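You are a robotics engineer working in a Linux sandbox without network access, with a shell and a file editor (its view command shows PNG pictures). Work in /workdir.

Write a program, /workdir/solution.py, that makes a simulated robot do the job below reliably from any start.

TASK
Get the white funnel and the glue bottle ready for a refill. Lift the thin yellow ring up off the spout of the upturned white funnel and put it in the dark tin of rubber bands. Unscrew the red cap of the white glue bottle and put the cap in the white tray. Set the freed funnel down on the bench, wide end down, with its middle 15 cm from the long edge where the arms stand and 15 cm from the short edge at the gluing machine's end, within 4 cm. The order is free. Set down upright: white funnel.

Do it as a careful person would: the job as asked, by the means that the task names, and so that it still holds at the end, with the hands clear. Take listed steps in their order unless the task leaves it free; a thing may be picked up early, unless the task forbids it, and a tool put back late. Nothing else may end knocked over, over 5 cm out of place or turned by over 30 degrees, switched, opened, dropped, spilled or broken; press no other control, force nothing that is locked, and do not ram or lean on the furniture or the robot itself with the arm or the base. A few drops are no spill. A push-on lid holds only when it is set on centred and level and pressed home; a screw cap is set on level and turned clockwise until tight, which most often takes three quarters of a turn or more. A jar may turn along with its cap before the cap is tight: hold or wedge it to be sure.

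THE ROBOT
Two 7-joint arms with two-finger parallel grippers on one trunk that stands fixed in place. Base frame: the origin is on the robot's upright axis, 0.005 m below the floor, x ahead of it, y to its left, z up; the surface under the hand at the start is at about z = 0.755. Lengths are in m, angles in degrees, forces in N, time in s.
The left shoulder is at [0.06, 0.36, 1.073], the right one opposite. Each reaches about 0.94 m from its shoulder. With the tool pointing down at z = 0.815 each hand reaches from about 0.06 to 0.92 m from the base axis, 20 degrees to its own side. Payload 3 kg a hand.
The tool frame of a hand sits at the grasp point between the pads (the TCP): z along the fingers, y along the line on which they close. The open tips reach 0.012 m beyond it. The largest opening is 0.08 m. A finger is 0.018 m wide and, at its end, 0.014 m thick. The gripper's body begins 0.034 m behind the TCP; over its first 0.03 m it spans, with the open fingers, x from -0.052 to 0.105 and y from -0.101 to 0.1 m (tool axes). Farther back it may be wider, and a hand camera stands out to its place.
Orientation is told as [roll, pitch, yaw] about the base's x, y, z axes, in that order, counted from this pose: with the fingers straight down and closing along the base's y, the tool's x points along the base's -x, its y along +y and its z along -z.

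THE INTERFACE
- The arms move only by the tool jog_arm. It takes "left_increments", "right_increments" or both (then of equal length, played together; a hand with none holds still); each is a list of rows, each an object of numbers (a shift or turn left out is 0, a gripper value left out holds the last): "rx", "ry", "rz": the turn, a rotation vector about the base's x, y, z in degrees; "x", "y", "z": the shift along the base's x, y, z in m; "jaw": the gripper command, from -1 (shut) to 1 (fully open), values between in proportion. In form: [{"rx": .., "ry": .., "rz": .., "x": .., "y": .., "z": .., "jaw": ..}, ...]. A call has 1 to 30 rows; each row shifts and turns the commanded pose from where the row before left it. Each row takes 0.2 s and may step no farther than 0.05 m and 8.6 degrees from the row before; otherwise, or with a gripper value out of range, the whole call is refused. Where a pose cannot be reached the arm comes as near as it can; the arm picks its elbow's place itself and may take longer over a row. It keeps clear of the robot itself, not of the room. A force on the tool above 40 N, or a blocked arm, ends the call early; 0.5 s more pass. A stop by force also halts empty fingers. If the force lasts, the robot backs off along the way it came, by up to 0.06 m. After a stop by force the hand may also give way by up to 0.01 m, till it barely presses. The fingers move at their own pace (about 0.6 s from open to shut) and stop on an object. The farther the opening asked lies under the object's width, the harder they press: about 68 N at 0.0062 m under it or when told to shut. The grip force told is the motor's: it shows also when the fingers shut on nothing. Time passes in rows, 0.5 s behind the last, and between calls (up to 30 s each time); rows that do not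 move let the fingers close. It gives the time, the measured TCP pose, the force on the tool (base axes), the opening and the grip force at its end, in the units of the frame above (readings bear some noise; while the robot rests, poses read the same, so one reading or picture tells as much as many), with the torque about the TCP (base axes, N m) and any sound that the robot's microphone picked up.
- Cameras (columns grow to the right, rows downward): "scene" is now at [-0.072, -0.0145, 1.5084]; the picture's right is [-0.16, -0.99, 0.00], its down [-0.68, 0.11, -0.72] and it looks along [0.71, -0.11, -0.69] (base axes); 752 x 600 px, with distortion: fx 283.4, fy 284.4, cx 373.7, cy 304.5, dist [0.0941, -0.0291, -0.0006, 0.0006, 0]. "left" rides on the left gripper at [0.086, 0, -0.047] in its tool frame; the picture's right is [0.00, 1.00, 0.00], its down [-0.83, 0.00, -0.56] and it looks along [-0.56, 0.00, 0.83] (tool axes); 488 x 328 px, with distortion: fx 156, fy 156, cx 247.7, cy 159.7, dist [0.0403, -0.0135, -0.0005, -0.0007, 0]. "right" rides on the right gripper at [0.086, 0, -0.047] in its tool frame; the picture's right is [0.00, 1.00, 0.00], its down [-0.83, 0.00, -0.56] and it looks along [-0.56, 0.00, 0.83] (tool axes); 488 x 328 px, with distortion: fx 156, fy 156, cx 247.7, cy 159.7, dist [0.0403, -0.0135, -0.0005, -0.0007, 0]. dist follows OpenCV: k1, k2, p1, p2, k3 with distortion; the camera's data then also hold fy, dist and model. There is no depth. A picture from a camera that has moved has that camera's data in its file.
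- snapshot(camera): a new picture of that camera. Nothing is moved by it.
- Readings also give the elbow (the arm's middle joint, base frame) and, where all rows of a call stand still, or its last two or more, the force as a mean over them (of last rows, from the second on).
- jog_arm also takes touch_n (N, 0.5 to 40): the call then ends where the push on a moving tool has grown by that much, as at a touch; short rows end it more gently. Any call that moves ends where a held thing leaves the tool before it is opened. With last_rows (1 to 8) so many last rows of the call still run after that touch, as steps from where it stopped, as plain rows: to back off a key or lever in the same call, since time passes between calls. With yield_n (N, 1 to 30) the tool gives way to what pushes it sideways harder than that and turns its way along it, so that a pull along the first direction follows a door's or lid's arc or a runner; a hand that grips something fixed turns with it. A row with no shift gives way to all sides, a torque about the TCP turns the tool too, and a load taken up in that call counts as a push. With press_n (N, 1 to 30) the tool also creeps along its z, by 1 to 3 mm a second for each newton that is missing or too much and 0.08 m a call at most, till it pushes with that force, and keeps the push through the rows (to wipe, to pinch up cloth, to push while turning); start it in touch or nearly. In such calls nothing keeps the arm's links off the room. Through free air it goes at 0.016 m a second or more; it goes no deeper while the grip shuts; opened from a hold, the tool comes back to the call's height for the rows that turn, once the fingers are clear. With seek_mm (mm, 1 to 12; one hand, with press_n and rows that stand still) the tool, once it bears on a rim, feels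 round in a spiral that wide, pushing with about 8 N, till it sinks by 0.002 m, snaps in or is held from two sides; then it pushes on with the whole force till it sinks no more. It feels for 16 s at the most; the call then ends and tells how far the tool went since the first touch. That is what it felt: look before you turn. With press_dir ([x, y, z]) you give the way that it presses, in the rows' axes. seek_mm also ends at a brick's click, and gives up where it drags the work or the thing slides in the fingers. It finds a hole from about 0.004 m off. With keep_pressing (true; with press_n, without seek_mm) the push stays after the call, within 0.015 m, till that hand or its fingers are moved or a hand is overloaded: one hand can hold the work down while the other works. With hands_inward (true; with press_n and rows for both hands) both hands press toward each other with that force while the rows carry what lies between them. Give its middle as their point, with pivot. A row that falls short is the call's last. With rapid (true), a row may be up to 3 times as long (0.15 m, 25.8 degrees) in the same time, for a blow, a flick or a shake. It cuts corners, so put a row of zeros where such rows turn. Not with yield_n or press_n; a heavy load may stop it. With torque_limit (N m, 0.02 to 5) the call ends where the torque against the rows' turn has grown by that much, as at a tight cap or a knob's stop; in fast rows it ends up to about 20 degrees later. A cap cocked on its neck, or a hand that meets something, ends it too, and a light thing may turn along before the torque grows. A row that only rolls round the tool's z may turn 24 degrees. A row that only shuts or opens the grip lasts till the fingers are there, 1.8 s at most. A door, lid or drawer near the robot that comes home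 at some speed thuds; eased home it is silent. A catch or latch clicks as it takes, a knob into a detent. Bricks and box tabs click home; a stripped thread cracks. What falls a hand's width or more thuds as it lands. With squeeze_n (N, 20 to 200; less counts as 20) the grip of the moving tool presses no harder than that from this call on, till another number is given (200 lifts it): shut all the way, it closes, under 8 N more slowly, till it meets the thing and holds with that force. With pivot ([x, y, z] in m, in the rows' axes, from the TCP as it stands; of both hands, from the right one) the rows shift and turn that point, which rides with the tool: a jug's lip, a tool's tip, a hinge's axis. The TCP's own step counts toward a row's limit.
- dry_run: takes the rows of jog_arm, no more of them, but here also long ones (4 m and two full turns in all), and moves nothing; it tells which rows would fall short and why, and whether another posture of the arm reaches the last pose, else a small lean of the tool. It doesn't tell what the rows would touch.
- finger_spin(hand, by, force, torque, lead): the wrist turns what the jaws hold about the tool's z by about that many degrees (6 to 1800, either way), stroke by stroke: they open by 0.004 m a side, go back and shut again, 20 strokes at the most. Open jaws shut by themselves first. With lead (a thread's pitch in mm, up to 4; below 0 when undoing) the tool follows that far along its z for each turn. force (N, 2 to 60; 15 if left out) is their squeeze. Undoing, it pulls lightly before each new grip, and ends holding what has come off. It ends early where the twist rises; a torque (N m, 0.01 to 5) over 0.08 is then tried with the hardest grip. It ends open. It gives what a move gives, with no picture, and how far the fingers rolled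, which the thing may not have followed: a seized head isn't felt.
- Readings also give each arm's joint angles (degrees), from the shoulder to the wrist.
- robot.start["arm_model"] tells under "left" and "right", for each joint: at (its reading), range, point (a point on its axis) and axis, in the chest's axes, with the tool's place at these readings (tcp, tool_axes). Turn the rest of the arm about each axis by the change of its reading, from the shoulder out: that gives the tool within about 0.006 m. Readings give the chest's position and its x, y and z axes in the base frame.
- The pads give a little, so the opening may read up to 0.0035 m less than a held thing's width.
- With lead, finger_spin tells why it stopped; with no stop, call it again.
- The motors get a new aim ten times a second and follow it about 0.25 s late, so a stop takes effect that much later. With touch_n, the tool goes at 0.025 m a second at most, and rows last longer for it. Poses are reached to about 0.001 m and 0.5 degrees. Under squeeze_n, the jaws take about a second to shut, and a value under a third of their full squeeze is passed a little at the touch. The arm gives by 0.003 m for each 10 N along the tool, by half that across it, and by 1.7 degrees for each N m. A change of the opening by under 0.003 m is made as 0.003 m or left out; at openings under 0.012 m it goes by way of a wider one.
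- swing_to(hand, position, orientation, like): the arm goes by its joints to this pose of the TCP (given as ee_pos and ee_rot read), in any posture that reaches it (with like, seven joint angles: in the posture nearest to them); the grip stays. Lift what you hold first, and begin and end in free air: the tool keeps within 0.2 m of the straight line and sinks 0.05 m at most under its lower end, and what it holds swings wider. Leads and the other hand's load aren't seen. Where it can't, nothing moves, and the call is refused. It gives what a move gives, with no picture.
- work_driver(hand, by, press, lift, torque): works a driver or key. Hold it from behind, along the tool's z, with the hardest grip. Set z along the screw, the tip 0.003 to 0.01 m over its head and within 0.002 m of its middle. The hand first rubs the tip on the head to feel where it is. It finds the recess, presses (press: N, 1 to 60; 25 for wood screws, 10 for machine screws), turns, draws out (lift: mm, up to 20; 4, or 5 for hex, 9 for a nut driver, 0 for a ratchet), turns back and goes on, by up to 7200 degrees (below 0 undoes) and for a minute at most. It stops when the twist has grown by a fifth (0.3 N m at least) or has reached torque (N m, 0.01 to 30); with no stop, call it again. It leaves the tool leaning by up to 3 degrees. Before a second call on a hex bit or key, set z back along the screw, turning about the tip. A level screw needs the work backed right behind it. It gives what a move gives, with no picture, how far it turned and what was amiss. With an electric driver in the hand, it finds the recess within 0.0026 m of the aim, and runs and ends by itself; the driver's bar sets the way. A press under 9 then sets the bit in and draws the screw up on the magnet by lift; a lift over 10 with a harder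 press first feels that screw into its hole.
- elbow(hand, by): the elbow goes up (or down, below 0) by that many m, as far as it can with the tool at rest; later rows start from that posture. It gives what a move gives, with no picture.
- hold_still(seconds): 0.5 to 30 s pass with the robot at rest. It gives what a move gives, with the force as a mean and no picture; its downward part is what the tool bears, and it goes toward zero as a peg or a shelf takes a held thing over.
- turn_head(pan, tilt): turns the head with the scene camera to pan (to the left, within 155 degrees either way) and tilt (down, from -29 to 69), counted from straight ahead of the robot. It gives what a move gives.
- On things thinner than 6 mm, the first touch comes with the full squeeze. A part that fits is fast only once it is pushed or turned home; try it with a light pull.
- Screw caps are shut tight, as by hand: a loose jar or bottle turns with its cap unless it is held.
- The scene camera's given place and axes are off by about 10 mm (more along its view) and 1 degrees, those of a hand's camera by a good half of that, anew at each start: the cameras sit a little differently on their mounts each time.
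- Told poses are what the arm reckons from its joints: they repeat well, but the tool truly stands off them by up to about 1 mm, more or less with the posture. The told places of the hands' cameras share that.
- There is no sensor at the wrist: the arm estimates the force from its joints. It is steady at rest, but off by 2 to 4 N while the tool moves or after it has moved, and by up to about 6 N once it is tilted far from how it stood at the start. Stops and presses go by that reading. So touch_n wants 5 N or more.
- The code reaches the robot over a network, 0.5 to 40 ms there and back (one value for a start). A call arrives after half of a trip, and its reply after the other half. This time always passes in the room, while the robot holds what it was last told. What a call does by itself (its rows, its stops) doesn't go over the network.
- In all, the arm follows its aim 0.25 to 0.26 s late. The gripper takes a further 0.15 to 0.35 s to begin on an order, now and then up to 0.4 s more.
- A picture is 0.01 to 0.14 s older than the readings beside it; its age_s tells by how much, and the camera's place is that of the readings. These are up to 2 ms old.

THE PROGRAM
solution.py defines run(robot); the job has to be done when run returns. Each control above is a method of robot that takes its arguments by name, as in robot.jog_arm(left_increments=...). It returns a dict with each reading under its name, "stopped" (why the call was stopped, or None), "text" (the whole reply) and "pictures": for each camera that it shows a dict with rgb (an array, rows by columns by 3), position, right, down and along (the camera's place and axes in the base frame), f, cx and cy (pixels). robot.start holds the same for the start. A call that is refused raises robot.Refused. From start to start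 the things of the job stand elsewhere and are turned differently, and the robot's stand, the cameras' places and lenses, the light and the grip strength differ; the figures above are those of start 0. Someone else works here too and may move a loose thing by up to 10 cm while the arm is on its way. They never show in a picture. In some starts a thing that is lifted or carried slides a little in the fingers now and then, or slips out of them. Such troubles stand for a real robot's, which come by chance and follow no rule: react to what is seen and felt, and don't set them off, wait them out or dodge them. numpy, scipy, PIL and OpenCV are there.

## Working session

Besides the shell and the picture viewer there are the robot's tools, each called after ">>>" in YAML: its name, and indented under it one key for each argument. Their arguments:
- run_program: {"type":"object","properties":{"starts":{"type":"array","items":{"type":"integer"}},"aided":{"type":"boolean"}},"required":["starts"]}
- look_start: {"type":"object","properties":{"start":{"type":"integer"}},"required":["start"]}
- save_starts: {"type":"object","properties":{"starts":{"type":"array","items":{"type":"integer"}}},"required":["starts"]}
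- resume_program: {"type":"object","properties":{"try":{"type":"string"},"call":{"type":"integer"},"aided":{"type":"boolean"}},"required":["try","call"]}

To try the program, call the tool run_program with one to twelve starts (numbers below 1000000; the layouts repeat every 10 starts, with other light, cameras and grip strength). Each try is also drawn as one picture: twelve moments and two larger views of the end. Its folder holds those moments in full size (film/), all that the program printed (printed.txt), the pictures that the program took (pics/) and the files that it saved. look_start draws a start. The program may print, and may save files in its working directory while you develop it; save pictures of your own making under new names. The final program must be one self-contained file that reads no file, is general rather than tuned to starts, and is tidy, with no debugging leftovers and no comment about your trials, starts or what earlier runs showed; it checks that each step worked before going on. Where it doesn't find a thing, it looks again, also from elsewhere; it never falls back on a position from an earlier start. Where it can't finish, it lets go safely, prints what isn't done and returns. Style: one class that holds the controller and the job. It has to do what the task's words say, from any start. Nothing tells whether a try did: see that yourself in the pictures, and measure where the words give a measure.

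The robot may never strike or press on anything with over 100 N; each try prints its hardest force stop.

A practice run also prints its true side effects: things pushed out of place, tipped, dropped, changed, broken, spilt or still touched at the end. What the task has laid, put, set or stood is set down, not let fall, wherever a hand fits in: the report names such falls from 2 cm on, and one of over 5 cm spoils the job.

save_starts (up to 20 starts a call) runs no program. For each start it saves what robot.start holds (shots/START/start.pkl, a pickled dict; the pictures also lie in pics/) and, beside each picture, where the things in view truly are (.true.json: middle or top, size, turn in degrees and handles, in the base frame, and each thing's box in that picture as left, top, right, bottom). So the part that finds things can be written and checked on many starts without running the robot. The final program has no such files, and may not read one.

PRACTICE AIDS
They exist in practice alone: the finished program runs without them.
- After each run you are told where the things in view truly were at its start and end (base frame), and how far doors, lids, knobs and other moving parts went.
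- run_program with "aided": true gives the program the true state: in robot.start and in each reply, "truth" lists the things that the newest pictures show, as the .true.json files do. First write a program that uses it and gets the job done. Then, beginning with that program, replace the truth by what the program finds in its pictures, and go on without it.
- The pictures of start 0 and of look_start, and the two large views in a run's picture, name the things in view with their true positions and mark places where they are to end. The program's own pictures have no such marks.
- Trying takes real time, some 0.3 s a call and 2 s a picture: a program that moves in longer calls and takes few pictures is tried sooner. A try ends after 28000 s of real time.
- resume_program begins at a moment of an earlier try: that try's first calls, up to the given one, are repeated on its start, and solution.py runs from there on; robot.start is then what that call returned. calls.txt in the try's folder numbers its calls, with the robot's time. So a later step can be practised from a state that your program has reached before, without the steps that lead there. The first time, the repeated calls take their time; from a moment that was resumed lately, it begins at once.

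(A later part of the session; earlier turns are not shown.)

```bash
cd /workdir && cat dev/p2_find.py dev/p4_move.py
```

```text
    # ------------------------------------------------------------------ finding things

    @staticmethod
    def tones(view, haze=4):
        """Brightness, warmth and greenness of each pixel, on a log scale; haze mutes dark colours."""
        red, green, blue = cv2.split(np.log(cv2.GaussianBlur(view.rgb.astype(np.float32), (0, 0), 0.7) + haze))
        return np.dstack([(red + green + blue) / 3, red - blue, green - (red + blue) / 2])

    def tones_at(self, view, tones, points):
        pixels = self.project(view, np.reshape(points, (1, -1, 3)))
        return self.sample(tones, pixels)[self.sample(view.free, pixels) > 0.99]

    @staticmethod
    def settle_tone(samples, tone):
        """The middle of the cluster of samples whose hue is near that of a tone."""
        for _ in range(4):
            near = samples[np.hypot(samples[:, 1] - tone[1], 2 * (samples[:, 2] - tone[2])) < 0.09]
            if len(near) > 30:
                tone = np.median(near, axis=0)
        return tone

    def learn_wood(self, views):
        """Each camera's colour of the bench top: the warmest large patch in front of the robot."""
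        patch = self.grid(self.over((0.58, -0.05), 0), 0.2, 0.008)
        for hand in HANDS:
            samples = np.vstack([self.tones_at(v, self.tones(v), patch) for v in views if v.hand == hand])
            warm = samples[samples[:, 1] > np.percentile(samples[:, 1], 65)]
            self.wood[hand] = self.settle_tone(samples, np.median(warm, axis=0))

    def shade(self, view, name):
        """How well each pixel fits a colour, judged against the wood in the same picture."""
        if view.shades is None:
            tones = self.tones(view)
            patch = self.grid(self.over(view.at + 0.1 * view.axes[2], 0), 0.3, 0.008)
            if self.corner is not None:
                patch = patch[self.on_bench(patch)]
            wood = self.wood[view.hand]
            if patch.size:
                wood = self.settle_tone(self.tones_at(view, tones, patch), wood)
            bright, warm, green = cv2.split((tones - wood).astype(np.float32))
            red, blue = np.exp(bright + warm / 2 - green / 3), np.exp(bright - warm / 2 - green / 3)
            view.shades = {
                "wood": np.exp(-(warm / 0.13) ** 2 - (green / 0.05) ** 2 - (bright / 0.6) ** 2),
                "white": np.clip((bright + 0.05) / 0.3, 0, 1) * np.clip((-warm - 0.05) / 0.15, 0, 1),
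                "green": np.clip((cv2.GaussianBlur(green, (0, 0), 1.2) - 0.02) / 0.05, 0, 1) * (warm < 0.15),
                "red": np.clip((warm / 2 - green - 0.13) / 0.22, 0, 1) * np.clip(-green / 0.12, 0, 1),
                "ochre": self.tones(view, 60) @ np.float32([0, 1, -0.3]),
                "white edge": blue,
                "red edge": red - np.exp(bright + 2 * green / 3),
            }
        return view.shades[name]

    def top_view(self, views, shade, points):
        """A shade at points, as a mean over views that favours steep ones, and where it is known."""
        total, weights = np.zeros((2,) + points.shape[:2], np.float32)
        for view in views:
            pixels, sight = self.project(view, points), view.at - points
            weight = (self.sample(view.free, pixels) > 0.99) * (sight[..., 2] ** 2 / (sight ** 2).sum(-1)) ** 2
            total += weight * self.sample(self.shade(view, shade), pixels)
            weights += weight
        return total / np.maximum(weights, 1e-6), (weights > 0.01).astype(np.float32)

    def find_corner(self, views):
        """Find the bench's near left corner: wood inside both of its edges and none outside."""
        cell, band, along, across = 0.004, 7, 150, 100
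        points = self.grid(self.over((0.5, 0.0), 0), 0.9, cell)
        wood, known = self.top_view(views, "wood", points)
        layers, size = np.dstack([wood, known]), len(wood)
        best = (0.3, None, None)
        for yaw in range(-70, 71):
            warp = cv2.getRotationMatrix2D((size // 2, size // 2), -yaw, 1)
            wood, known = cv2.split(cv2.warpAffine(layers, warp, (size, size), flags=cv2.WARP_INVERSE_MAP | 1))
            steps = []
            for axis, box, run, anchor in ((1, (band, 1), (1, along), (0, along - 1)),
                                           (0, (1, band), (across, 1), (0, 0))):
                mean, sure = (cv2.blur(layer, box, anchor=(0, 0)) for layer in (wood, known))
                step = (mean - np.roll(mean, band, axis)) * (sure + np.roll(sure, band, axis) > 1.99)
                steps.append(cv2.blur(step, run, anchor=anchor))
            score = np.sqrt(np.maximum(steps[0], 0) * np.maximum(-steps[1], 0))
            _, top, _, (column, row) = cv2.minMaxLoc(score)
            if top > best[0]:
                best = (top, points[0, 0, :2] + cell * warp @ (column - 0.5, row - 0.5, 1), yaw)
        self.dbg = best  # DEV
        if best[1] is None:
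            return False
        self.corner = best[1]
        self.bench_axes = np.array([self.way(best[2] - 90)[:2], self.way(best[2])[:2]])
        for view in views:
            view.shades = None
        return True

    def from_edges(self, points):
        """Distances of points from the bench's short edge and from its long edge."""
        return (np.asarray(points)[..., :2] - self.corner) @ self.bench_axes.T

    def on_bench(self, points, margin=0.0):
        return self.from_edges(points).min(-1) > margin

    def in_work_area(self, points):
        return self.on_bench(points) & (self.from_edges(points)[..., 1] < WORK_DEPTH)

    def may_lie_at(self, points):
        """Where a small thing may be: at the height of the bands in the tin, at other heights outside it."""
        on_bands = np.abs(points[..., 2] - self.bench_z - BANDS_HEIGHT) < 0.015
        return self.in_work_area(points) & (self.lies_in(points, "tin", 0.0) == on_bands)

    def match(self, views, name, middle, half, higher=0.0):
        """The best match of a thing's outline from above within a square, or None."""
        shade, height, long, wide, radius, least = LOOKS[name]
        cell, band, least_seen = 0.003, 0.018, 0.85 if name in BOXES else 0.55
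        reach = np.hypot(long, wide) + band
        points = self.grid(self.over(middle, height + higher), half + reach, cell)
        value, known = self.top_view(views, shade, points)
        allowed = self.in_work_area(points) & (np.abs(points[..., :2] - middle[:2]).max(-1) <= half)
        allowed &= self.may_lie_at(points) if name == "cap" else self.room_on_bench(points, (name,)) > 0.01
        offsets = self.grid(np.zeros(3), reach, cell)
        best = SimpleNamespace(score=-1.0)
        for yaw in [0] if long == wide else range(0, 180, 3):
            x, y = np.abs(offsets @ self.way(yaw)), np.abs(offsets @ self.way(yaw + 90))
            outward = np.hypot(np.maximum(x - long + radius, 0), np.maximum(y - wide + radius, 0)) - radius
            score = -1.0
            for zone, fit in ((outward < -cell, value), ((outward > cell) & (outward < band), 1 - value)):
                zone = zone.astype(np.float32) / zone.sum()
                seen = np.maximum(cv2.filter2D(known, -1, zone), least_seen)
                score = score + cv2.filter2D(fit * known, -1, zone) / seen
            _, top, _, (column, row) = cv2.minMaxLoc(np.where(allowed, score, -1))
            if top > best.score:
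                best = SimpleNamespace(score=top, at=points[row, column, :2], yaw=float(yaw), height=height + higher)
        self.dbg = best  # DEV
        return best if best.score >= least else None

    def match_ring(self, views, middle, half, height, tilt=0):
        """The best match within a square of a thin oval that is more ochre than both its sides, or None."""
        cell, side, pad = 0.001, 8, 42
        points = self.grid(self.over(middle, height), half + pad * cell, cell)
        value, known = self.top_view(views, "ochre", points)
        known = cv2.erode(known, np.ones((2 * side + 1,) * 2))
        contrast = 0.04
        if tilt:
            known, contrast = known * self.lies_in(points, "tin", 0.014), 0.16
        grain = cv2.medianBlur(cv2.convertScaleAbs(value - cv2.GaussianBlur(value, (0, 0), 4), alpha=2500), 61)
        ridges = []
        for angle in range(0, 180, 15):
            sides = [cv2.warpAffine(value, np.c_[np.eye(2), by * self.way(angle)[:2]], value.shape) for by in (-side, side)]
            ridges.append(np.clip((value - np.maximum(*sides) - grain / np.float32(2500)) / contrast, -0.5, 1) * known)
        points = points[pad:-pad, pad:-pad]
        allowed, size = self.may_lie_at(points), len(points)
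        circle = np.array([self.way(angle)[:2] for angle in np.arange(7.5, 360, 15)])
        half_axes = np.multiply(RING_HALF_AXES, (1, np.cos(np.radians(tilt))))
        normals = np.array([self.heading(point / half_axes) for point in circle])
        best = SimpleNamespace(score=-1.0)
        for yaw in range(0, 180, 3):
            oval = (circle * half_axes) @ [self.way(yaw)[:2], self.way(yaw + 90)[:2]]
            score = sum(ridges[round((yaw + normal) / 15) % 12][row:row + size, column:column + size]
                        for normal, (column, row) in zip(normals, np.round(oval / cell).astype(int) + pad))
            score = cv2.GaussianBlur(score / len(circle), (0, 0), 1)
            _, top, _, (column, row) = cv2.minMaxLoc(np.where(allowed, score, -1))
            if top > best.score:
                best = SimpleNamespace(score=top, at=points[row, column, :2], yaw=float(yaw), height=height)
        self.dbg = best  # DEV
        return best if best.score >= LEAST_RING_SCORE else None

    def outline(self, view, name, foot):
        """Points on a round thing's outline in a view, with their outward normals in pixels."""
        circle = np.array([self.way(angle) for angle in range(0, 360, 8)])
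        hulls = []
        for stack in SHAPES[name]:
            points = np.vstack([foot + height * UP + radius * circle for height, radius in stack])
            seen = (points - view.at) @ view.axes.T
            flat = (seen[:, :2] / np.maximum(seen[:, 2:], 1e-3) * view.lens[0, 0]).astype(np.float32)
            order = cv2.convexHull(flat, returnPoints=False)[:, 0]
            hulls.append((points[order], flat[order]))
        found = []
        for points, flat in hulls:
            sides = np.roll(flat, -1, axis=0) - flat
            lengths = np.linalg.norm(sides, axis=1)
            ends = np.r_[0, np.cumsum(lengths)]
            for step in np.interp(np.linspace(0, ends[-1], 60, endpoint=False), ends, np.arange(len(ends))):
                k, part = int(step), step % 1
                normal = np.array([sides[k, 1], -sides[k, 0]]) / lengths[k]
                beyond = tuple(map(float, flat[k] + part * sides[k] + 3 * normal))
                if all(other is flat or cv2.pointPolygonTest(other, beyond, True) < -2 for _, other in hulls):
                    found.append(np.r_[points[k] + part * (points[(k + 1) % len(points)] - points[k]), normal])
        found = np.reshape(found, (-1, 5))
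        return found[:, :3], found[:, 3:]

    def fit(self, views, name, place, tie=2000.0):
        """Fit the funnel or the bottle's cap to the edges in views; the tie holds it to the bench's height.

        Gives the middle of the thing's foot and the share of its outline that is borne out.
        """
        return max((self.draw_to_edges(views, name, place, tie, reaches)
                    for reaches in ((4, 4, 3, 3), (8, 5, 4, 3, 3), (14, 8, 4, 4, 3, 3))), key=lambda fit: fit[1])

    def draw_to_edges(self, views, name, place, tie, reaches):
        """Shift an outline step by step to the strongest edges within so many pixels of it."""
        shade, least = ("white edge", 0.05) if name == "funnel" else ("red edge", 0.06)
        foot = self.over(place, 0)
        for reach in reaches:
            slopes, misses, count = [], [], 0
            for view in views:
                points, normals = self.outline(view, name, foot)
                if not len(points):
                    continue
                pixels, steps = self.project(view, points), np.arange(-reach, reach + 0.1, 0.25)
                lines = pixels[:, None] + steps[:, None] * normals[:, None]
                profiles = cv2.GaussianBlur(self.sample(self.shade(view, shade), lines), (13, 1), 3)
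                drop = -np.gradient(profiles, 0.25, axis=1)
                clear = self.sample(view.free, lines).min(1) > 0.99
                good = clear & (drop.max(1) > least)
                moved = [((self.project(view, points + step) - pixels) * normals).sum(1) for step in 0.001 * np.eye(3)]
                slopes.append(np.transpose(moved)[good] / 0.001)
                misses.append(steps[drop.argmax(1)][good])
                count += clear.sum()
            if sum(map(len, misses)) < 15:
                return foot, 0.0
            slopes, misses, shift = np.vstack(slopes), np.concatenate(misses), np.zeros(3)
            for scale in (reach, reach / 2, reach / 4, 0.7, 0.7):
                weight = 1 / np.hypot(1, (misses - slopes @ shift) / scale)
                shift = np.linalg.lstsq(np.vstack([slopes * weight[:, None], tie * UP]),
                                        np.r_[misses * weight, tie * (self.bench_z - foot[2])], rcond=None)[0]
            foot = foot + shift
        return foot, float(np.sum(np.abs(misses - slopes @ shift) < 1.6) / count)

    def find_bench_height(self, views):
        """Take the height of the bench top from the funnel and the bottle that stand on it."""
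        heights, weights = [], []
        for name, weight in (("funnel", 3), ("bottle", 1)):
            found = self.match(views, name, WORK_MIDDLE, 0.6)
            foot, share = self.fit(views, name, found.at, tie=0) if found else (None, 0)
            if share > LEAST_SHARES[name]:
                heights.append(foot[2])
                weights.append(weight)
        if heights:
            self.bench_z = float(np.average(heights, weights=weights))
        return bool(heights)

    def search(self, views, name, half):
        """A thing's place in views, within a square round where it was last, or None."""
        middle = self.places[name].at if name in self.places and half < 0.5 else WORK_MIDDLE
        method = self.match if name in BOXES else self.search_round if name in BULK else self.search_small
        return method(views, name, middle, half)

    def spot(self, views, name, half=0.16):
        """Find a thing in views and note its place. True if found."""
        found = self.search(views, name, half)
        if found:
            self.places[name] = found
        return bool(found)

    def track(self, views, half=0.16):
        """Note where views clearly show a large thing moved; gives the names of those that they bear out."""
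        seen = set()
        for name in (*BULK, *BOXES):
            found = name not in self.held.values() and self.search(views, name, half)
            if found and np.linalg.norm(found.at - self.places[name].at) < 0.02:
                seen.add(name)
            elif found and found.score > 0.73:
                seen.add(name)
                self.places[name] = found
        return seen

    def search_round(self, views, name, middle, half):
        """The funnel or the capped bottle, fitted where it was last and where it seems to be now."""
        guesses = [place.at for place in (self.places.get(name), self.match(views, name, middle, half)) if place]
        foot, share = max((self.fit(views, name, at) for at in guesses), key=lambda fit: fit[1], default=(None, 0))
        return SimpleNamespace(at=foot[:2], score=share) if share > LEAST_SHARES[name] else None

    def search_small(self, views, name, middle, half):
        """The ring or the cap, wherever it lies: on the funnel, on the bands in the tin, or lower."""
        tin = self.places["tin"].at
        if name == "cap":
            views = [self.hide_bottle(view) for view in views]
            return self.match(views, name, middle, half) or self.match(views, name, tin, 0.14, BANDS_HEIGHT)
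        self.spot(views, "funnel", half)
        return (self.match_ring(views, self.places["funnel"].at, 0.022, RING_HEIGHT)
                or self.match_ring(views, tin, 0.14, BANDS_HEIGHT + 0.004)
                or self.match_ring(views, middle, half, 0.004)
                or self.match_ring(views, tin, 0.14, BANDS_HEIGHT, tilt=85))

    def hide_bottle(self, view):
        """A copy of a view in which the bottle, with its red label and collar, is masked."""
        pixels = self.project(view, [self.over(self.places["bottle"].at, height) + 0.038 * self.way(angle)
                                     for height in (0.02, 0.06, 0.1, 0.13, 0.16) for angle in range(0, 360, 30)])
        pixels, free = pixels[pixels[:, 0] > -999].astype(np.int32), view.free.copy()
        if len(pixels) > 2:
            cv2.fillConvexPoly(free, cv2.convexHull(pixels), 0)
        return SimpleNamespace(**{**vars(view), "free": free})

    def confirm(self, hand, name):
        """A close look at the funnel or the bottle; gives by how much it stands off its noted place."""
        place = self.places[name]
        foot, share = self.fit([self.snapshot(hand)], name, place.at)
        shift = foot - self.over(place.at, 0)
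        if share < 0.45 or np.linalg.norm(shift) > 0.012:
            raise self.Setback(f"the {name} is no longer where it was seen")
        return shift

    def box_offset(self, points, name):
        """How far points lie outside a container's walls, along it and across it."""
        place = self.places[name]
        axes = np.array([self.way(place.yaw)[:2], self.way(place.yaw + 90)[:2]])
        return np.abs((np.asarray(points)[..., :2] - place.at) @ axes.T) - np.array(BOXES[name][:2]) / 2

    def lies_in(self, points, name, margin=0.008):
        return self.box_offset(points, name).max(-1) < -margin

    def map_clutter(self, views):
        """Note the patches of the bench that are neither bare wood nor under a thing of the job."""
        points = self.grid(self.over(WORK_MIDDLE, 0), 0.75, 0.01)
        wood, known = self.top_view(views, "wood", points)
        apart = self.room_on_bench(points) > 0.025
        taken = ((wood < 0.12) & (known > 0) & self.on_bench(points, 0.03) & apart).astype(np.uint8)
        taken = cv2.morphologyEx(taken, cv2.MORPH_OPEN, np.ones((4, 4)))
        self.clutter = cKDTree(points[taken > 0][:, :2])

    # ------------------------------------------------------------------ moving

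    def need(self, result, complaint):
        if not result:
            raise self.Setback(complaint)
        return result

    def call(self, control, **arguments):
        """Use one of the robot's controls and keep its readings; gives why it stopped, if it did."""
        self.state = getattr(self.robot, control)(**arguments)
        return self.state["stopped"]

    def pose(self, hand):
        turn = Rotation.from_euler("xyz", self.state[f"{hand}_ee_rot"], degrees=True).as_matrix()
        return np.array(self.state[f"{hand}_ee_pos"]), turn @ FINGERS_DOWN

    def joints(self, hand):
        return np.array(self.state[f"{hand}_joint angles"])

    def gap(self, hand):
        return self.state[f"{hand}_finger_gap"]

    def snapshot(self, hand):
        self.call("hold_still", seconds=0.5)
        return self.make_view(hand, self.robot.snapshot(camera=hand)["pictures"][hand])

    def move_hands(self, targets, pace=0.035, **limits):
        """Move hands together in straight lines to poses; gives why they stopped early, if they did."""
        ways = {}
        for hand, (at, turn) in targets.items():
            now, now_turn = self.pose(hand)
            twist = np.zeros(3) if turn is None else Rotation.from_matrix(turn @ now_turn.T).as_rotvec(degrees=True)
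            ways[hand] = np.r_[at - now, twist]
        count = 1 + int(max(max(np.linalg.norm(way[:3]) / pace, np.linalg.norm(way[3:]) / 8) for way in ways.values()))
        for done in range(0, count, 30):
            rows = {f"{hand}_increments": [dict(zip(("x", "y", "z", "rx", "ry", "rz"), (way / count).tolist()))]
                    * min(30, count - done) for hand, way in ways.items()}
            if self.call("jog_arm", **rows, **limits):
                return self.state["stopped"]
        return None

    def move(self, hand, at, turn=None, pace=0.035):
        """A straight move that has to arrive, with what the hand holds still in it."""
        for _ in range(3):
            stopped = self.move_hands({hand: (at, turn)}, pace)
            self.check_hold(hand)
            if "left the tool" not in (stopped or ""):
                break
        self.need(np.linalg.norm(self.pose(hand)[0] - at) < 0.008, f"the {hand} hand fell short of its aim")

    def feel(self, hand, at, turn=None):
        """Go slowly to a point, or until a touch is felt twice at one place; gives the distance left."""
        left = np.inf
        for _ in range(6):
            stopped = self.move_hands({hand: (at, turn)}, 0.002, touch_n=5)
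            self.check_hold(hand)
            before, left = left, np.linalg.norm(self.pose(hand)[0] - at)
            if not stopped or left < 0.002 or before - left < 0.002:
                break
        return left

    def set_jaws(self, hand, gap, squeeze=20):
        self.call("jog_arm", **{f"{hand}_increments": [{"jaw": min(1.0, gap / 0.04 - 1)}, {}]}, squeeze_n=squeeze)

    def settle_jaws(self, hand):
        """Wait until shutting fingers have come to rest."""
        for _ in range(6):
            before = self.gap(hand)
            self.call("hold_still", seconds=0.5)
            if abs(before - self.gap(hand)) < 0.0005 and self.state[f"{hand}_grasp_force"] > 5:
                break

    def take(self, hand, name, squeeze):
        self.set_jaws(hand, 0, squeeze)
        self.settle_jaws(hand)
        self.held[hand] = name
        self.check_hold(hand)

    def check_hold(self, hand):
        """Open the hand and raise a setback if its fingers tell that a held thing is not between them."""
        name = self.held[hand]
        if name and self.state[f"{hand}_grasp_force"] < 5:
            self.settle_jaws(hand)
        if name and not GRIP_GAPS[name][0] < self.gap(hand) < GRIP_GAPS[name][1]:
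            self.release(hand, 0.04)
            raise self.Setback(f"the {name} is not in the {hand} hand")

    def release(self, hand, by):
        """Open a hand by so much; what it held is noted as lying there."""
        if self.held[hand] not in (None, "bottle"):
            self.places[self.held[hand]].at = self.pose(hand)[0][:2]
        self.held[hand] = None
        self.set_jaws(hand, self.gap(hand) + by)

    def rise(self, hand, height=0.24):
        at = self.pose(hand)[0]
        if at[2] < self.bench_z + height - 0.01:
            self.move_hands({hand: (self.over(at, height), None)})

    def ease_wrist(self, hand):
        """Roll the hand until its last joint is well within its range."""
        arm, joints = self.arms[hand], self.joints(hand)
        by = np.clip(joints[6], arm.low[6] + 60, arm.high[6] - 60) - joints[6]
        if by:
            at, turn = self.pose(hand)
            roll = Rotation.from_rotvec(by * self.chain(hand, joints)[3][6], degrees=True)
            self.move(hand, at, roll.as_matrix() @ turn)

    def swing(self, hand, pose, joints):
        """Go up over everything, and then by the joints to a pose; True if the arm got there."""
        if np.abs(joints - self.joints(hand)).max() < 20 and self.pose(hand)[0][2] > self.bench_z + 0.22:
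            self.move_hands({hand: pose})
        else:
            self.rise(hand)
            angles = Rotation.from_matrix(pose[1] @ FINGERS_DOWN).as_euler("xyz", degrees=True)
            try:
                self.call("swing_to", hand=hand, position=pose[0].tolist(), orientation=angles.tolist(),
                          like=joints.tolist())
            except self.robot.Refused:
                return False
        return np.linalg.norm(self.pose(hand)[0] - pose[0]) < 0.01

    def park(self, hand):
        """Put a hand high up on its own side, out of the other's way."""
        pose = self.over((0.46, 0.47 * SIDE[hand]), 0.36), self.aim(180)
        if np.linalg.norm(self.pose(hand)[0] - pose[0]) > 0.02:
            if not self.swing(hand, pose, self.postures(hand, pose)[0]):
                self.move_hands({hand: pose})

    def go_to(self, option):
        """Bring a hand to the first pose of a planned reach."""
        hand = self.busy_hand = option.hand
        if self.partner(hand) is None:
            self.park(OTHER[hand])
        if not self.swing(hand, option.poses[0], option.first):
            self.park(hand)
            if not self.swing(hand, option.poses[0], option.first):
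                self.move(hand, *option.poses[0])
```

```bash
cd /workdir && cat dev/p1_vision.py dev/p3_plan.py
```

```text
class RefillJob:
    """The controller of the two arms and their cameras, and the job that they do."""

    class Setback(Exception):
        """A step did not work out; it is begun again with a fresh look."""

    def __init__(self, robot):
        self.robot, self.state = robot, robot.start
        self.arms = {hand: self.read_arm(robot.start, hand) for hand in HANDS}
        self.bench_z = ROUGH_BENCH_Z
        self.corner = self.bench_axes = self.clutter = None
        self.mounts, self.wood, self.places = {}, {}, {}
        self.held = dict.fromkeys(HANDS)
        self.busy_hand = self.side_hold = None
        self.undone = set()

    # ------------------------------------------------------------------ geometry

    @staticmethod
    def way(heading):
        """The level unit vector of a heading."""
        return np.array([np.cos(np.radians(heading)), np.sin(np.radians(heading)), 0.0])

    @staticmethod
    def heading(vector):
        return float(np.degrees(np.arctan2(vector[1], vector[0])))

    @staticmethod
    def aim(heading, lean=0.0):
        """The tool's axes with its camera toward a heading, the fingers leaning that way from down."""
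        return Rotation.from_euler("yz", [lean, heading + 180], degrees=True).as_matrix() @ FINGERS_DOWN

    def over(self, place, height):
        """The point at a height over a place on the bench."""
        return np.array([place[0], place[1], self.bench_z + height])

    # ------------------------------------------------------------------ cameras

    def make_view(self, hand, picture):
        """A picture of a hand's camera, with all that is needed to measure in it."""
        lens = np.array([[picture["f"], 0, picture["cx"]],
                         [0, picture.get("fy", picture["f"]), picture["cy"]], [0, 0, 1]])
        view = SimpleNamespace(
            hand=hand, rgb=np.asarray(picture["rgb"], np.uint8), lens=lens,
            dist=np.array(picture.get("dist", np.zeros(5)), float),
            told_at=np.array(picture["position"], float),
            told_axes=np.array([picture[axis] for axis in ("right", "down", "along")], float),
            tool=self.pose(hand), gap=self.gap(hand), shades=None)
        self.mount_view(view)
        return view

    def mount_view(self, view):
        """Correct the camera's place by its mount, and mask what the hand itself hides."""
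        mount = self.mounts.get(view.hand, np.zeros(6))
        view.at = view.told_at + mount[:3] @ view.told_axes
        view.axes = Rotation.from_rotvec(mount[3:]).as_matrix().T @ view.told_axes
        rows, columns = view.rgb.shape[:2]
        pixels = np.dstack(np.meshgrid(np.arange(1.5, columns, 4), np.arange(1.5, rows, 4)))
        tcp, turn = view.tool
        rays = self.rays(view, pixels) @ view.axes @ turn + 1e-9
        eye, half = (view.at - tcp) @ turn, view.gap / 2
        parts = [((-0.01, 0, -0.06), (0.03, 0.105, 0.025))]
        for side in (-1, 1):
            parts += [((0, side * (half + 0.006), 0), (0.009, 0.006, 0.012)),
                      ((0, side * (half + 0.009), -0.016), (0.01, 0.009, 0.005)),
                      ((0, side * (half + 0.012), -0.03), (0.011, 0.012, 0.01))]
        margin = 0.002 if view.hand in self.mounts else 0.008
        free = np.ones(pixels.shape[:2], bool)
        for middle, size in parts:
            ends = [(np.add(middle, sign * np.add(size, margin)) - eye) / rays for sign in (-1, 1)]
            free &= np.minimum(*ends).max(-1) > np.maximum(*ends).min(-1)
        view.free = cv2.resize(free.astype(np.float32), (columns, rows))

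    @staticmethod
    def rays(view, pixels):
        """Unit rays through pixels, in the camera's axes."""
        flat = cv2.undistortPointsIter(np.reshape(pixels, (-1, 1, 2)).astype(float), view.lens,
                                       view.dist, None, None, (cv2.TERM_CRITERIA_COUNT, 12, 0))
        rays = np.c_[flat[:, 0], np.ones(len(flat))].reshape(np.shape(pixels)[:-1] + (3,))
        return rays / np.linalg.norm(rays, axis=-1, keepdims=True)

    @staticmethod
    def project(view, points):
        """Pixels of points; those outside the lens's field land far off the picture."""
        seen = (np.asarray(points) - view.at) @ view.axes.T
        depth = np.maximum(seen[..., 2], 1e-4)
        x, y = seen[..., 0] / depth, seen[..., 1] / depth
        r2 = x * x + y * y
        k1, k2, p1, p2, k3 = view.dist
        gain = 1 + r2 * (k1 + r2 * (k2 + r2 * k3))
        bent = np.stack([x * gain + 2 * p1 * x * y + p2 * (r2 + 2 * x * x),
                         y * gain + p1 * (r2 + 2 * y * y) + 2 * p2 * x * y], -1)
        pixels = bent * view.lens.diagonal()[:2] + view.lens[:2, 2]
        return np.where((r2 < 2.8)[..., None], pixels, -999).astype(np.float32)

    @staticmethod
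    def sample(image, pixels):
        """An image's values at pixels (rows by columns by 2), zero outside it."""
        return cv2.remap(image, np.asarray(pixels, np.float32), None, cv2.INTER_LINEAR)

    @staticmethod
    def grid(middle, half, cell):
        """A level square of points round a point: x grows with the column, y with the row."""
        steps = np.arange(-round(half / cell), round(half / cell) + 1) * cell
        x, y = np.meshgrid(steps, steps)
        return np.dstack([x, y, np.zeros_like(x)]) + middle

    def landmarks(self, view):
        """Rays to distinct spots, and their descriptors, taken from the view laid flat."""
        plane = self.grid(self.over(view.at + 0.2 * view.axes[2], 0), 0.45, 0.0018)
        pixels = self.project(view, plane)
        grey = np.log(view.rgb.astype(np.float32).mean(-1) + 15)
        grey = np.clip(128 + 170 * (grey - cv2.GaussianBlur(grey, (0, 0), 12)), 0, 255)
        usable = cv2.erode((self.sample(view.free, pixels) > 0.99).astype(np.uint8), np.ones((11, 11)))
        spots, looks = cv2.SIFT_create(900, contrastThreshold=0.02).detectAndCompute(
            self.sample(grey, pixels).astype(np.uint8), usable)
        cells = np.array([spot.pt + (0.25,) for spot in spots]).reshape(-1, 3) - 0.25
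        rays = (plane[0, 0] + 0.0018 * cells - view.at) @ view.axes.T
        return rays / np.linalg.norm(rays, axis=1, keepdims=True), looks

    def calibrate(self, views):
        """Find how the cameras sit on their mounts: rays to the same spot have to meet."""
        marks = [self.landmarks(view) for view in views]
        matches = []
        for (i, (rays_i, looks_i)), (j, (rays_j, looks_j)) in itertools.combinations(enumerate(marks), 2):
            if min(len(rays_i), len(rays_j)) > 2:
                matches += [((i, j), (rays_i[best.queryIdx], rays_j[best.trainIdx]))
                            for best, second in cv2.BFMatcher().knnMatch(looks_i, looks_j, k=2)
                            if best.distance < 0.7 * second.distance]
        if len(matches) < 100:
            return False
        owner, rays = (np.array(column) for column in zip(*matches))
        camera = np.array([HANDS.index(view.hand) for view in views])
        told_at = np.array([view.told_at for view in views])
        told_axes = np.array([view.told_axes for view in views])
        usual = np.array([0.006] * 3 + [0.012] * 3)

        def meet(scaled):
            mounts = (scaled.reshape(2, 6) * usual)[camera]
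            eyes = (told_at + np.einsum("vi,vij->vj", mounts[:, :3], told_axes))[owner]
            axes = Rotation.from_rotvec(-mounts[:, 3:]).as_matrix() @ told_axes
            a, b = np.einsum("mki,mkij->kmj", rays, axes[owner])
            base, normal = eyes[:, 1] - eyes[:, 0], np.cross(a, b)
            sine = np.linalg.norm(normal, axis=1) + 1e-9
            far_a, far_b = ((np.cross(base, ray) * normal).sum(1) / sine ** 2 for ray in (b, a))
            height = eyes[:, 0, 2] + far_a * a[:, 2]
            sound = (sine > 0.08) & (height > -0.2) & (height < self.bench_z + 0.2)
            return (base * normal).sum(1) / sine, np.hypot(far_a, far_b), sound

        scaled = np.zeros(12)
        for gate in (0.06, 0.015, 0.007):
            miss, distance, sound = meet(scaled)
            keep = sound & (np.abs(miss) < gate * distance)

            def errors(trial):
                ratio = meet(trial)[0][keep] / distance[keep] / (gate / 3)
                return np.r_[np.sign(ratio) * np.sqrt(np.log1p(ratio ** 2)), trial]

            scaled = least_squares(errors, scaled, max_nfev=20).x
        self.dbg = (len(keep), keep.sum(), np.bincount(camera[owner[keep]].sum(1)), np.std(meet(scaled)[0][keep] / distance[keep]))  # DEV
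        if np.bincount(camera[owner[keep]].ravel(), minlength=2).min() < 80:
            return False
        self.mounts = dict(zip(HANDS, scaled.reshape(2, 6) * usual))
        for view in views:
            self.mount_view(view)
        return True

    # ------------------------------------------------------------------ planning

    @staticmethod
    def read_arm(start, hand):
        """An arm's chain in the base frame. The elbow is kept short of its stretched position."""
        model, chest, origin = start["arm_model"][hand], np.array(start["chest axes"]), start["chest position"]
        low, high = np.array(model["range"], float).T
        low[3] = 38.0
        axes = np.array(model["axis"]) @ chest
        return SimpleNamespace(
            at=np.array(model["at"]), low=low, high=high, points=np.array(model["point"]) @ chest + origin,
            axes=axes / np.linalg.norm(axes, axis=1, keepdims=True),
            tcp=np.array(model["tcp"]) @ chest + origin, turn=(np.array(model["tool_axes"]) @ chest).T)

    def chain(self, hand, joints):
        """The tool's place and axes, and each joint's point and axis, in a posture."""
        arm = self.arms[hand]
        turn, shift, points, axes = np.eye(3), np.zeros(3), [], []
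        steps = Rotation.from_rotvec(arm.axes * np.radians(joints - arm.at)[:, None]).as_matrix()
        for point, axis, step in zip(arm.points, arm.axes, steps):
            points.append(turn @ point + shift)
            axes.append(turn @ axis)
            turn = turn @ step
            shift = points[-1] - turn @ point
        return turn @ arm.tcp + shift, turn @ arm.turn, np.array(points), np.array(axes)

    def solve(self, hand, pose, joints, easing=0):
        """The posture near the given one for a pose, or None; easing rounds leave the limits."""
        arm = self.arms[hand]
        for count in range(easing + 10):
            tcp, turn, points, axes = self.chain(hand, joints)
            error = np.r_[pose[0] - tcp, 0.3 * Rotation.from_matrix(pose[1] @ turn.T).as_rotvec()]
            if count >= easing and np.linalg.norm(error) < 0.001:
                return joints
            jacobian = np.vstack([np.cross(axes, tcp - points).T, 0.3 * axes.T])
            inverse = np.linalg.solve(jacobian @ jacobian.T + 1e-4 * np.eye(6), jacobian).T
            pull = np.zeros(7)
            if count < easing:
                pull = -0.3 * ((2 * joints - arm.low - arm.high) / (arm.high - arm.low)) ** 5
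                pull[2] -= 0.001 * joints[2]
            step = pull + inverse @ (error - jacobian @ pull)
            joints = np.clip(joints + np.degrees(step) / max(1, np.abs(step).max() / 0.3), arm.low, arm.high)
        return None

    def postures(self, hand, pose):
        """The distinct elbow-up postures that reach a pose."""
        found = []
        if np.linalg.norm(pose[0] - 0.207 * pose[1][:, 2] - self.arms[hand].points[0]) < 0.81:
            for forearm, wrist in ((0, 0), (0, -140), (90, 20), (-90, -40)):
                joints = self.solve(hand, pose, np.array([10.0, 25, 5, 115, forearm, 65, wrist]), 25)
                if joints is not None and all(np.abs(joints - other).max() > 30 for other in found):
                    found.append(joints)
        return found

    def follow(self, hand, joints, poses):
        """The postures along straight moves through poses, or None if they can't be reached."""
        path, (at, turn) = [joints], self.chain(hand, joints)[:2]
        for next_at, next_turn in poses:
            twist = Rotation.from_matrix(next_turn @ turn.T).as_rotvec()
            count = int(max(np.linalg.norm(next_at - at) / 0.035, np.linalg.norm(twist) / 0.25)) + 1
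            for part in np.arange(1, count + 1) / count:
                pose = at + part * (next_at - at), Rotation.from_rotvec(part * twist).as_matrix() @ turn
                path.append(self.solve(hand, pose, path[-1]))
                if path[-1] is None:
                    return None
            at, turn = next_at, next_turn
        return path

    def balls(self, hand, joints):
        """Balls (x, y, z, radius) that fill an arm from the elbow on."""
        tcp, turn, points, axes = self.chain(hand, joints)
        forward, inward = -SIDE[hand] * axes[4], -SIDE[hand] * axes[5]
        arm = [(*(points[3] + aside * axes[3]), 0.065) for aside in (-0.05, 0.05)]
        arm += [(*(points[4] - back * forward + aside * inward), radius) for back, aside, radius in (
            (0.37, 0, 0.06), (0.3, 0, 0.06), (0.22, 0, 0.06), (0.16, 0.05, 0.05), (0.08, 0.08, 0.045),
            (0, 0.075, 0.055), (0, 0, 0.055))]
        return np.vstack([arm, np.c_[tcp + HAND_BALLS[:, :3] @ turn.T, HAND_BALLS[:, 3]]])

    def room_by_things(self, balls, skip=(), hollow=False):
        """The gap between each ball and the nearest of the funnel, the bottle, the tray and the tin."""
        heights, gaps = balls[..., 2] - self.bench_z, np.full(balls.shape[:-1], np.inf)
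        for name in self.places.keys() & {*BULK, *BOXES} - set(skip):
            if name in BOXES:
                offset = self.box_offset(balls, name)
                inside = np.maximum(-offset.max(-1), 0) if hollow else 0
                tiers = [(BOXES[name][2], np.linalg.norm(np.maximum(offset, 0), axis=-1) + inside)]
            else:
                apart = np.linalg.norm(balls[..., :2] - self.places[name].at, axis=-1)
                tiers = [(top, np.maximum(apart - radius, 0)) for top, radius in BULK[name]]
            for top, aside in tiers:
                gaps = np.minimum(gaps, np.hypot(aside, np.maximum(heights - top, 0)))
        return gaps - balls[..., 3]

    def room_on_bench(self, points, skip=()):
        """How far the places under points lie from the nearest of those things."""
        return self.room_by_things(points[..., :2] @ np.eye(2, 4) + (0, 0, self.bench_z, 0), skip)

    def room_by_clutter(self, balls):
        """The gap between each ball and the clutter, which is taken as taller at the bench's back."""
        tops = self.bench_z + np.interp(self.from_edges(balls)[..., 1], (0.52, 0.62), (0.09, 0.25))
        return np.hypot(self.clutter.query(balls[..., :2])[0], np.maximum(balls[..., 2] - tops, 0)) - balls[..., 3]

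    def rate(self, hand, path, skip=(), load=None, other=None):
        """A cost for a path's nearness to joint limits and obstacles; infinite if it would hit."""
        if path is None:
            return np.inf
        arm = self.arms[hand]
        slack = min(np.min(path - arm.low), np.min(arm.high - path))
        balls = np.vstack([self.balls(hand, joints) for joints in path])
        bench = np.min(balls[:, 2] - balls[:, 3]) - self.bench_z
        partner = np.inf
        if other is not None:
            theirs = self.balls(OTHER[hand], other)
            partner = np.min(np.linalg.norm(balls[:, None, :3] - theirs[:, :3], axis=2) - balls[:, 3:] - theirs[:, 3])
        if load is not None:
            tools = [self.chain(hand, joints) for joints in path]
            balls = np.vstack([balls] + [np.c_[tool[0] + load[:, :3] @ tool[1].T, load[:, 3]] for tool in tools])
        things = self.room_by_things(balls, skip).min()
        if slack < 5 or min(bench, things, partner) < 0.003:
            return np.inf
        return (max(0, 22 - slack) / 10 + 100 * max(0, 0.014 - min(bench, partner)) + 50 * max(0, 0.025 - things)
                + 100 * max(0, 0.01 - self.room_by_clutter(balls).min()))

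    def partner(self, hand):
        """The other arm's posture if it has to stay where it is, holding the bottle."""
        return self.joints(OTHER[hand]) if self.held[OTHER[hand]] == "bottle" else None

    @staticmethod
    def cheapest(options, cost_of):
        """The option with the least price plus cost, noted in its total, or None."""
        best = None
        for option in sorted(options, key=lambda option: option.price):
            if best and option.price >= best.total - 0.3:
                break
            option.total = option.price + cost_of(option)
            if option.total < (best.total if best else np.inf):
                best = option
        return best

    def rate_reach(self, option, skip=(), other=None):
        """The cost of coming through an option's poses; notes the postures at the first and the last."""
        best = np.inf
        for joints in self.postures(option.hand, option.poses[-1]):
            path = self.follow(option.hand, joints, option.poses[-2::-1])
            cost = self.rate(option.hand, path, skip, other=other)
            if cost < best:
                best, option.first, option.last = cost, path[-1], joints
        return best

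    def drop_spots(self, name, into):
        """Where a thing may be set down: (price, the point of it that was taken, its yaw if that matters)."""
        if into == "tin":
            # The ring lies across the tin, so that it stays on top of the bands.
            tin = self.places["tin"]
            middle = self.over(tin.at, BANDS_HEIGHT + 0.004)
            return [(abs(skew) / 30 + 10 * abs(along), middle + along * self.way(tin.yaw), tin.yaw + 90 + skew)
                    for along in (0, -0.078, 0.078) for skew in (0, -30, 30)]
        if into == "tray":
            tray = self.places["tray"]
            return [(10 * abs(along), self.over(tray.at, 0.011) + along * self.way(tray.yaw), None)
                    for along in (0, -0.035, 0.035)]
        if into == "goal":
            middle, half, cell = self.goal(), 0.018, 0.009
        else:
            middle, half, cell = self.goal() + 0.2 * self.bench_axes[0], 0.12, 0.04
        height, radius = {"funnel": (SPOUT_GRIP_HEIGHT, 0.08), "ring": (0.004, 0.06), "cap": (0.008, 0.06)}[name]
        spots = []
        for point in self.grid(self.over(middle, 0), half, cell).reshape(-1, 3):
            ball = np.r_[point, radius]
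            lack = max(0, -min(self.room_by_things(ball, (name,)), self.room_by_clutter(ball)))
            if lack < 0.02 and self.on_bench(point, radius):
                spots.append((40 * np.linalg.norm(point[:2] - middle) + 200 * lack, point + height * UP, None))
        return spots

    def plan_delivery(self, grip, joints, into):
        """The best way to bring a held thing from a posture down to a spot, or None."""
        at, turn = self.chain(grip.hand, joints)[:2]
        heading, options = self.heading(turn[:, 1]) + 90, []
        for price, point, yaw in self.drop_spots(grip.name, into):
            turns = range(-220, 221, 44) if yaw is None else (yaw + grip.skew - heading) % 180 + np.arange(-360, 360, 180)
            for by, more_lean in itertools.product(turns, grip.more_leans):
                end = point - self.aim(heading + by, grip.lean + more_lean) @ grip.offset + 0.0004 * more_lean * UP
                options.append(SimpleNamespace(price=price + abs(by) / 180 + more_lean / 15, start=at, end=end,
                                               aim=np.array([heading, grip.lean]), change=np.array([by, more_lean])))
        joints = np.clip(joints, self.arms[grip.hand].low + 6, self.arms[grip.hand].high - 6)
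        return self.cheapest(options, lambda option: self.rate_carry(grip, joints, option))

    def rate_carry(self, grip, joints, option):
        """The cost of carrying a thing to a spot, sinking as early as there is room; notes the poses."""
        hand, other, low, best = grip.hand, self.partner(grip.hand), option.end[2] + grip.hover, np.inf
        tops = sorted({max(option.start[2], low + higher) for higher in (0, 0.045, 0.1, 0.19)})
        for top, (sinking, sunk) in itertools.product(tops, ((0.25, 0.6), (0.5, 0.8), (0.75, 1.0), (1.0, 1.0))):
            price = 10 * (top - tops[0]) + sinking - 0.25
            if price >= best - 0.5:
                continue
            poses = [(np.r_[(option.start + part * (option.end - option.start))[:2], height],
                      self.aim(*option.aim + part * option.change))
                     for part, height in ((0, top), (sinking, top), (sunk, low), (1, low))]
            path = self.follow(hand, joints, poses)
            descent = path and self.follow(hand, path[-1], [(option.end, poses[-1][1])])
            cost = self.rate(hand, descent, (grip.name,), other=other)
            if not np.isfinite(cost):
                break
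            cost = price + max(cost, self.rate(hand, path, (grip.name,), grip.load, other))
            if cost < best:
                best, option.poses = cost, poses
        return best

    def make_grip(self, hand, name, point, heading, skew=0):
        """A way to take a thing from above at a point of it; the skew is the angle off the ring's length."""
        grip = SimpleNamespace(hand=hand, name=name, skew=skew, lean=0.0, offset=np.zeros(3), opening=0.056,
                               lift=0.075, hover=0.027, more_leans=(0, 12, 25))
        if name == "funnel":
            grip.lift, grip.hover, grip.more_leans = 0.012, 0.012, (0,)
            load = [(*(0.055 * self.way(angle)[:2]), SPOUT_GRIP_HEIGHT - 0.008, 0.008) for angle in range(0, 360, 20)]
        elif name == "cap":
            grip.offset, grip.opening, grip.hover = 0.005 * UP, 0.052, 0.04
            load = [(*(0.016 * self.way(angle)[:2]), 0, 0.014) for angle in range(0, 360, 90)]
        else:
            grip.offset, grip.opening = 0.0085 * UP, np.interp(abs(skew), (0, 60), (0.046, 0.08))
            if point[2] - self.bench_z > 0.06:
                # On the funnel the hand leans, so that its palm stays beside the tip of the spout.
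                grip.lean, grip.more_leans, grip.opening = 45.0, (0, 12), 0.056
                grip.offset = self.aim(0, grip.lean).T @ (0.004, 0, -0.011)
            load = [(*(grip.offset + self.aim(0, grip.lean).T @ (0.022 * self.way(angle) + 0.007 * UP)), 0.014)
                    for angle in range(0, 360, 60)]
        grip.load = np.array(load)
        turn = self.aim(heading + skew, grip.lean)
        tcp = point - turn @ grip.offset
        grip.poses = [(self.over(tcp, 0.24), turn), (tcp, turn)]
        return grip

    def rate_fingers(self, grip):
        """A cost for the nearness of a grip's open fingers to the things around."""
        tcp, turn = grip.poses[-1]
        balls = np.array([(*(tcp + turn @ (0, side * (grip.opening / 2 + y), z)), radius)
                          for side in (-1, 1) for y, z, radius in FINGER_BALLS])
        room = self.room_by_things(balls, hollow=True).min()
        return 600 * max(0, 0.005 - room)

    def plan_grip(self, name, height, into):
        """The best grip on a loose thing, with a view to where it is to go."""
        place, at_funnel, options = self.places[name], height > 0.06, []
        headings = (place.yaw, place.yaw + 180) if name == "ring" else range(0, 360, 30 if at_funnel else 15)
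        skews = (0, -25, 25, 90) if name == "ring" and not at_funnel else (0,)
        for hand, heading, skew in itertools.product(HANDS, headings, skews):
            grip = self.make_grip(hand, name, self.over(place.at, height), heading, skew)
            change = Rotation.from_matrix(grip.poses[0][1] @ self.pose(hand)[1].T).magnitude()
            grip.price = (0.3 * change + 0.5 * (hand != self.busy_hand) + 0.3 * np.sqrt(abs(skew))
                          + (0 if at_funnel else self.rate_fingers(grip)))
            options.append(grip)

        def cost_of(grip):
            cost = self.rate_reach(grip, ("funnel",) if at_funnel else ())
            if np.isfinite(cost):
                tcp, turn = grip.poses[-1]
                lifted = self.follow(grip.hand, grip.last, [(tcp + grip.lift * UP, turn)])
                delivery = lifted and self.plan_delivery(grip, lifted[-1], into)
                cost += delivery.total if delivery else 20
            return cost

        return self.need(self.cheapest(options, cost_of), f"no way to take the {name}")

    def plan_cap_grip(self, hand, place, other):
        """The grip on the cap of a bottle at a place, with room for the wrist to turn both ways."""
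        outward = self.heading(place - self.arms[hand].points[0, :2])
        grip = self.make_grip(hand, "cap", self.over(place, CAP_HEIGHT), outward + 180 - 45 * SIDE[hand])
        grip.total = self.rate_reach(grip, ("bottle",), other)
        if np.isfinite(grip.total):
            rolls = [np.r_[grip.last[:6], roll] for roll in range(-180, 91, 30)]
            grip.total = max(grip.total, self.rate(hand, rolls, ("bottle",), other=other))
        return grip

    def plan_side_hold(self):
        """Which hand holds the bottle, from which side, and where the other can reach its cap."""
        home, tray, options = self.places["bottle"].at, self.places["tray"].at, []
        shifts = [np.zeros(2)] + [far * self.way(angle)[:2] for far in (0.05, 0.1, 0.15, 0.21, 0.28, 0.36)
                                  for angle in range(0, 360, 20)]
        for hand, shift in itertools.product(HANDS, shifts):
            if np.linalg.norm(home + shift - self.arms[OTHER[hand]].points[0, :2]) > 0.79:
                continue
            if shift.any():
                trail = np.array([(*self.over(home + part * shift, 0), 0.033) for part in np.linspace(0.2, 1, 12)])
                if (min(self.room_by_things(trail, ("bottle",)).min(), self.room_by_clutter(trail).min()) < 0.015
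                        or not self.on_bench(trail[-1], 0.06)):
                    continue
            outward = self.heading(home - self.arms[hand].points[0, :2])
            for bend in (-45, -30, 20, 35, 50, 65, 80, 95, 110, 125):
                turn = self.aim(outward - SIDE[hand] * bend, 89)
                tcp = self.over(home, BOTTLE_GRIP_HEIGHT) - 0.004 * turn[:, 2]
                before = self.over(tcp - 0.085 * turn[:, 2], BOTTLE_GRIP_HEIGHT)
                options.append(SimpleNamespace(
                    hand=hand, home=home, shift=np.r_[shift, 0],
                    poses=[(self.over(before, 0.34), turn), (before, turn), (tcp, turn)],
                    price=abs(bend - 75) / 60 + 1.0 * shift.any() + 6 * np.linalg.norm(shift)))
        reaches = {}

        def cost_of(hold):
            tcp, turn = hold.poses[-1]
            key = hold.hand, turn.tobytes()
            if key not in reaches:
                reaches[key] = self.rate_reach(hold, ("bottle",)), hold
            cost, like = reaches[key]
            if not np.isfinite(cost):
                return cost
            hold.first, path = like.first, self.follow(hold.hand, like.last, [(tcp + hold.shift, turn)])
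            cost = max(cost, self.rate(hold.hand, path, ("bottle",)))
            if not np.isfinite(cost):
                return cost
            turner = OTHER[hold.hand]
            to_tray = np.linalg.norm(tray - self.arms[turner].points[0, :2])
            off_tray = min(np.linalg.norm(ball[:2] - tray) - ball[3] for ball in self.balls(hold.hand, path[-1]))
            return (cost + self.plan_cap_grip(turner, home + hold.shift[:2], path[-1]).total
                    + np.interp(to_tray, (0.78, 0.86, 0.9), (0, 1, 4)) + np.interp(off_tray, (0.02, 0.08), (3, 0)))

        return self.need(self.cheapest(options, cost_of), "no way to hold the bottle")
```

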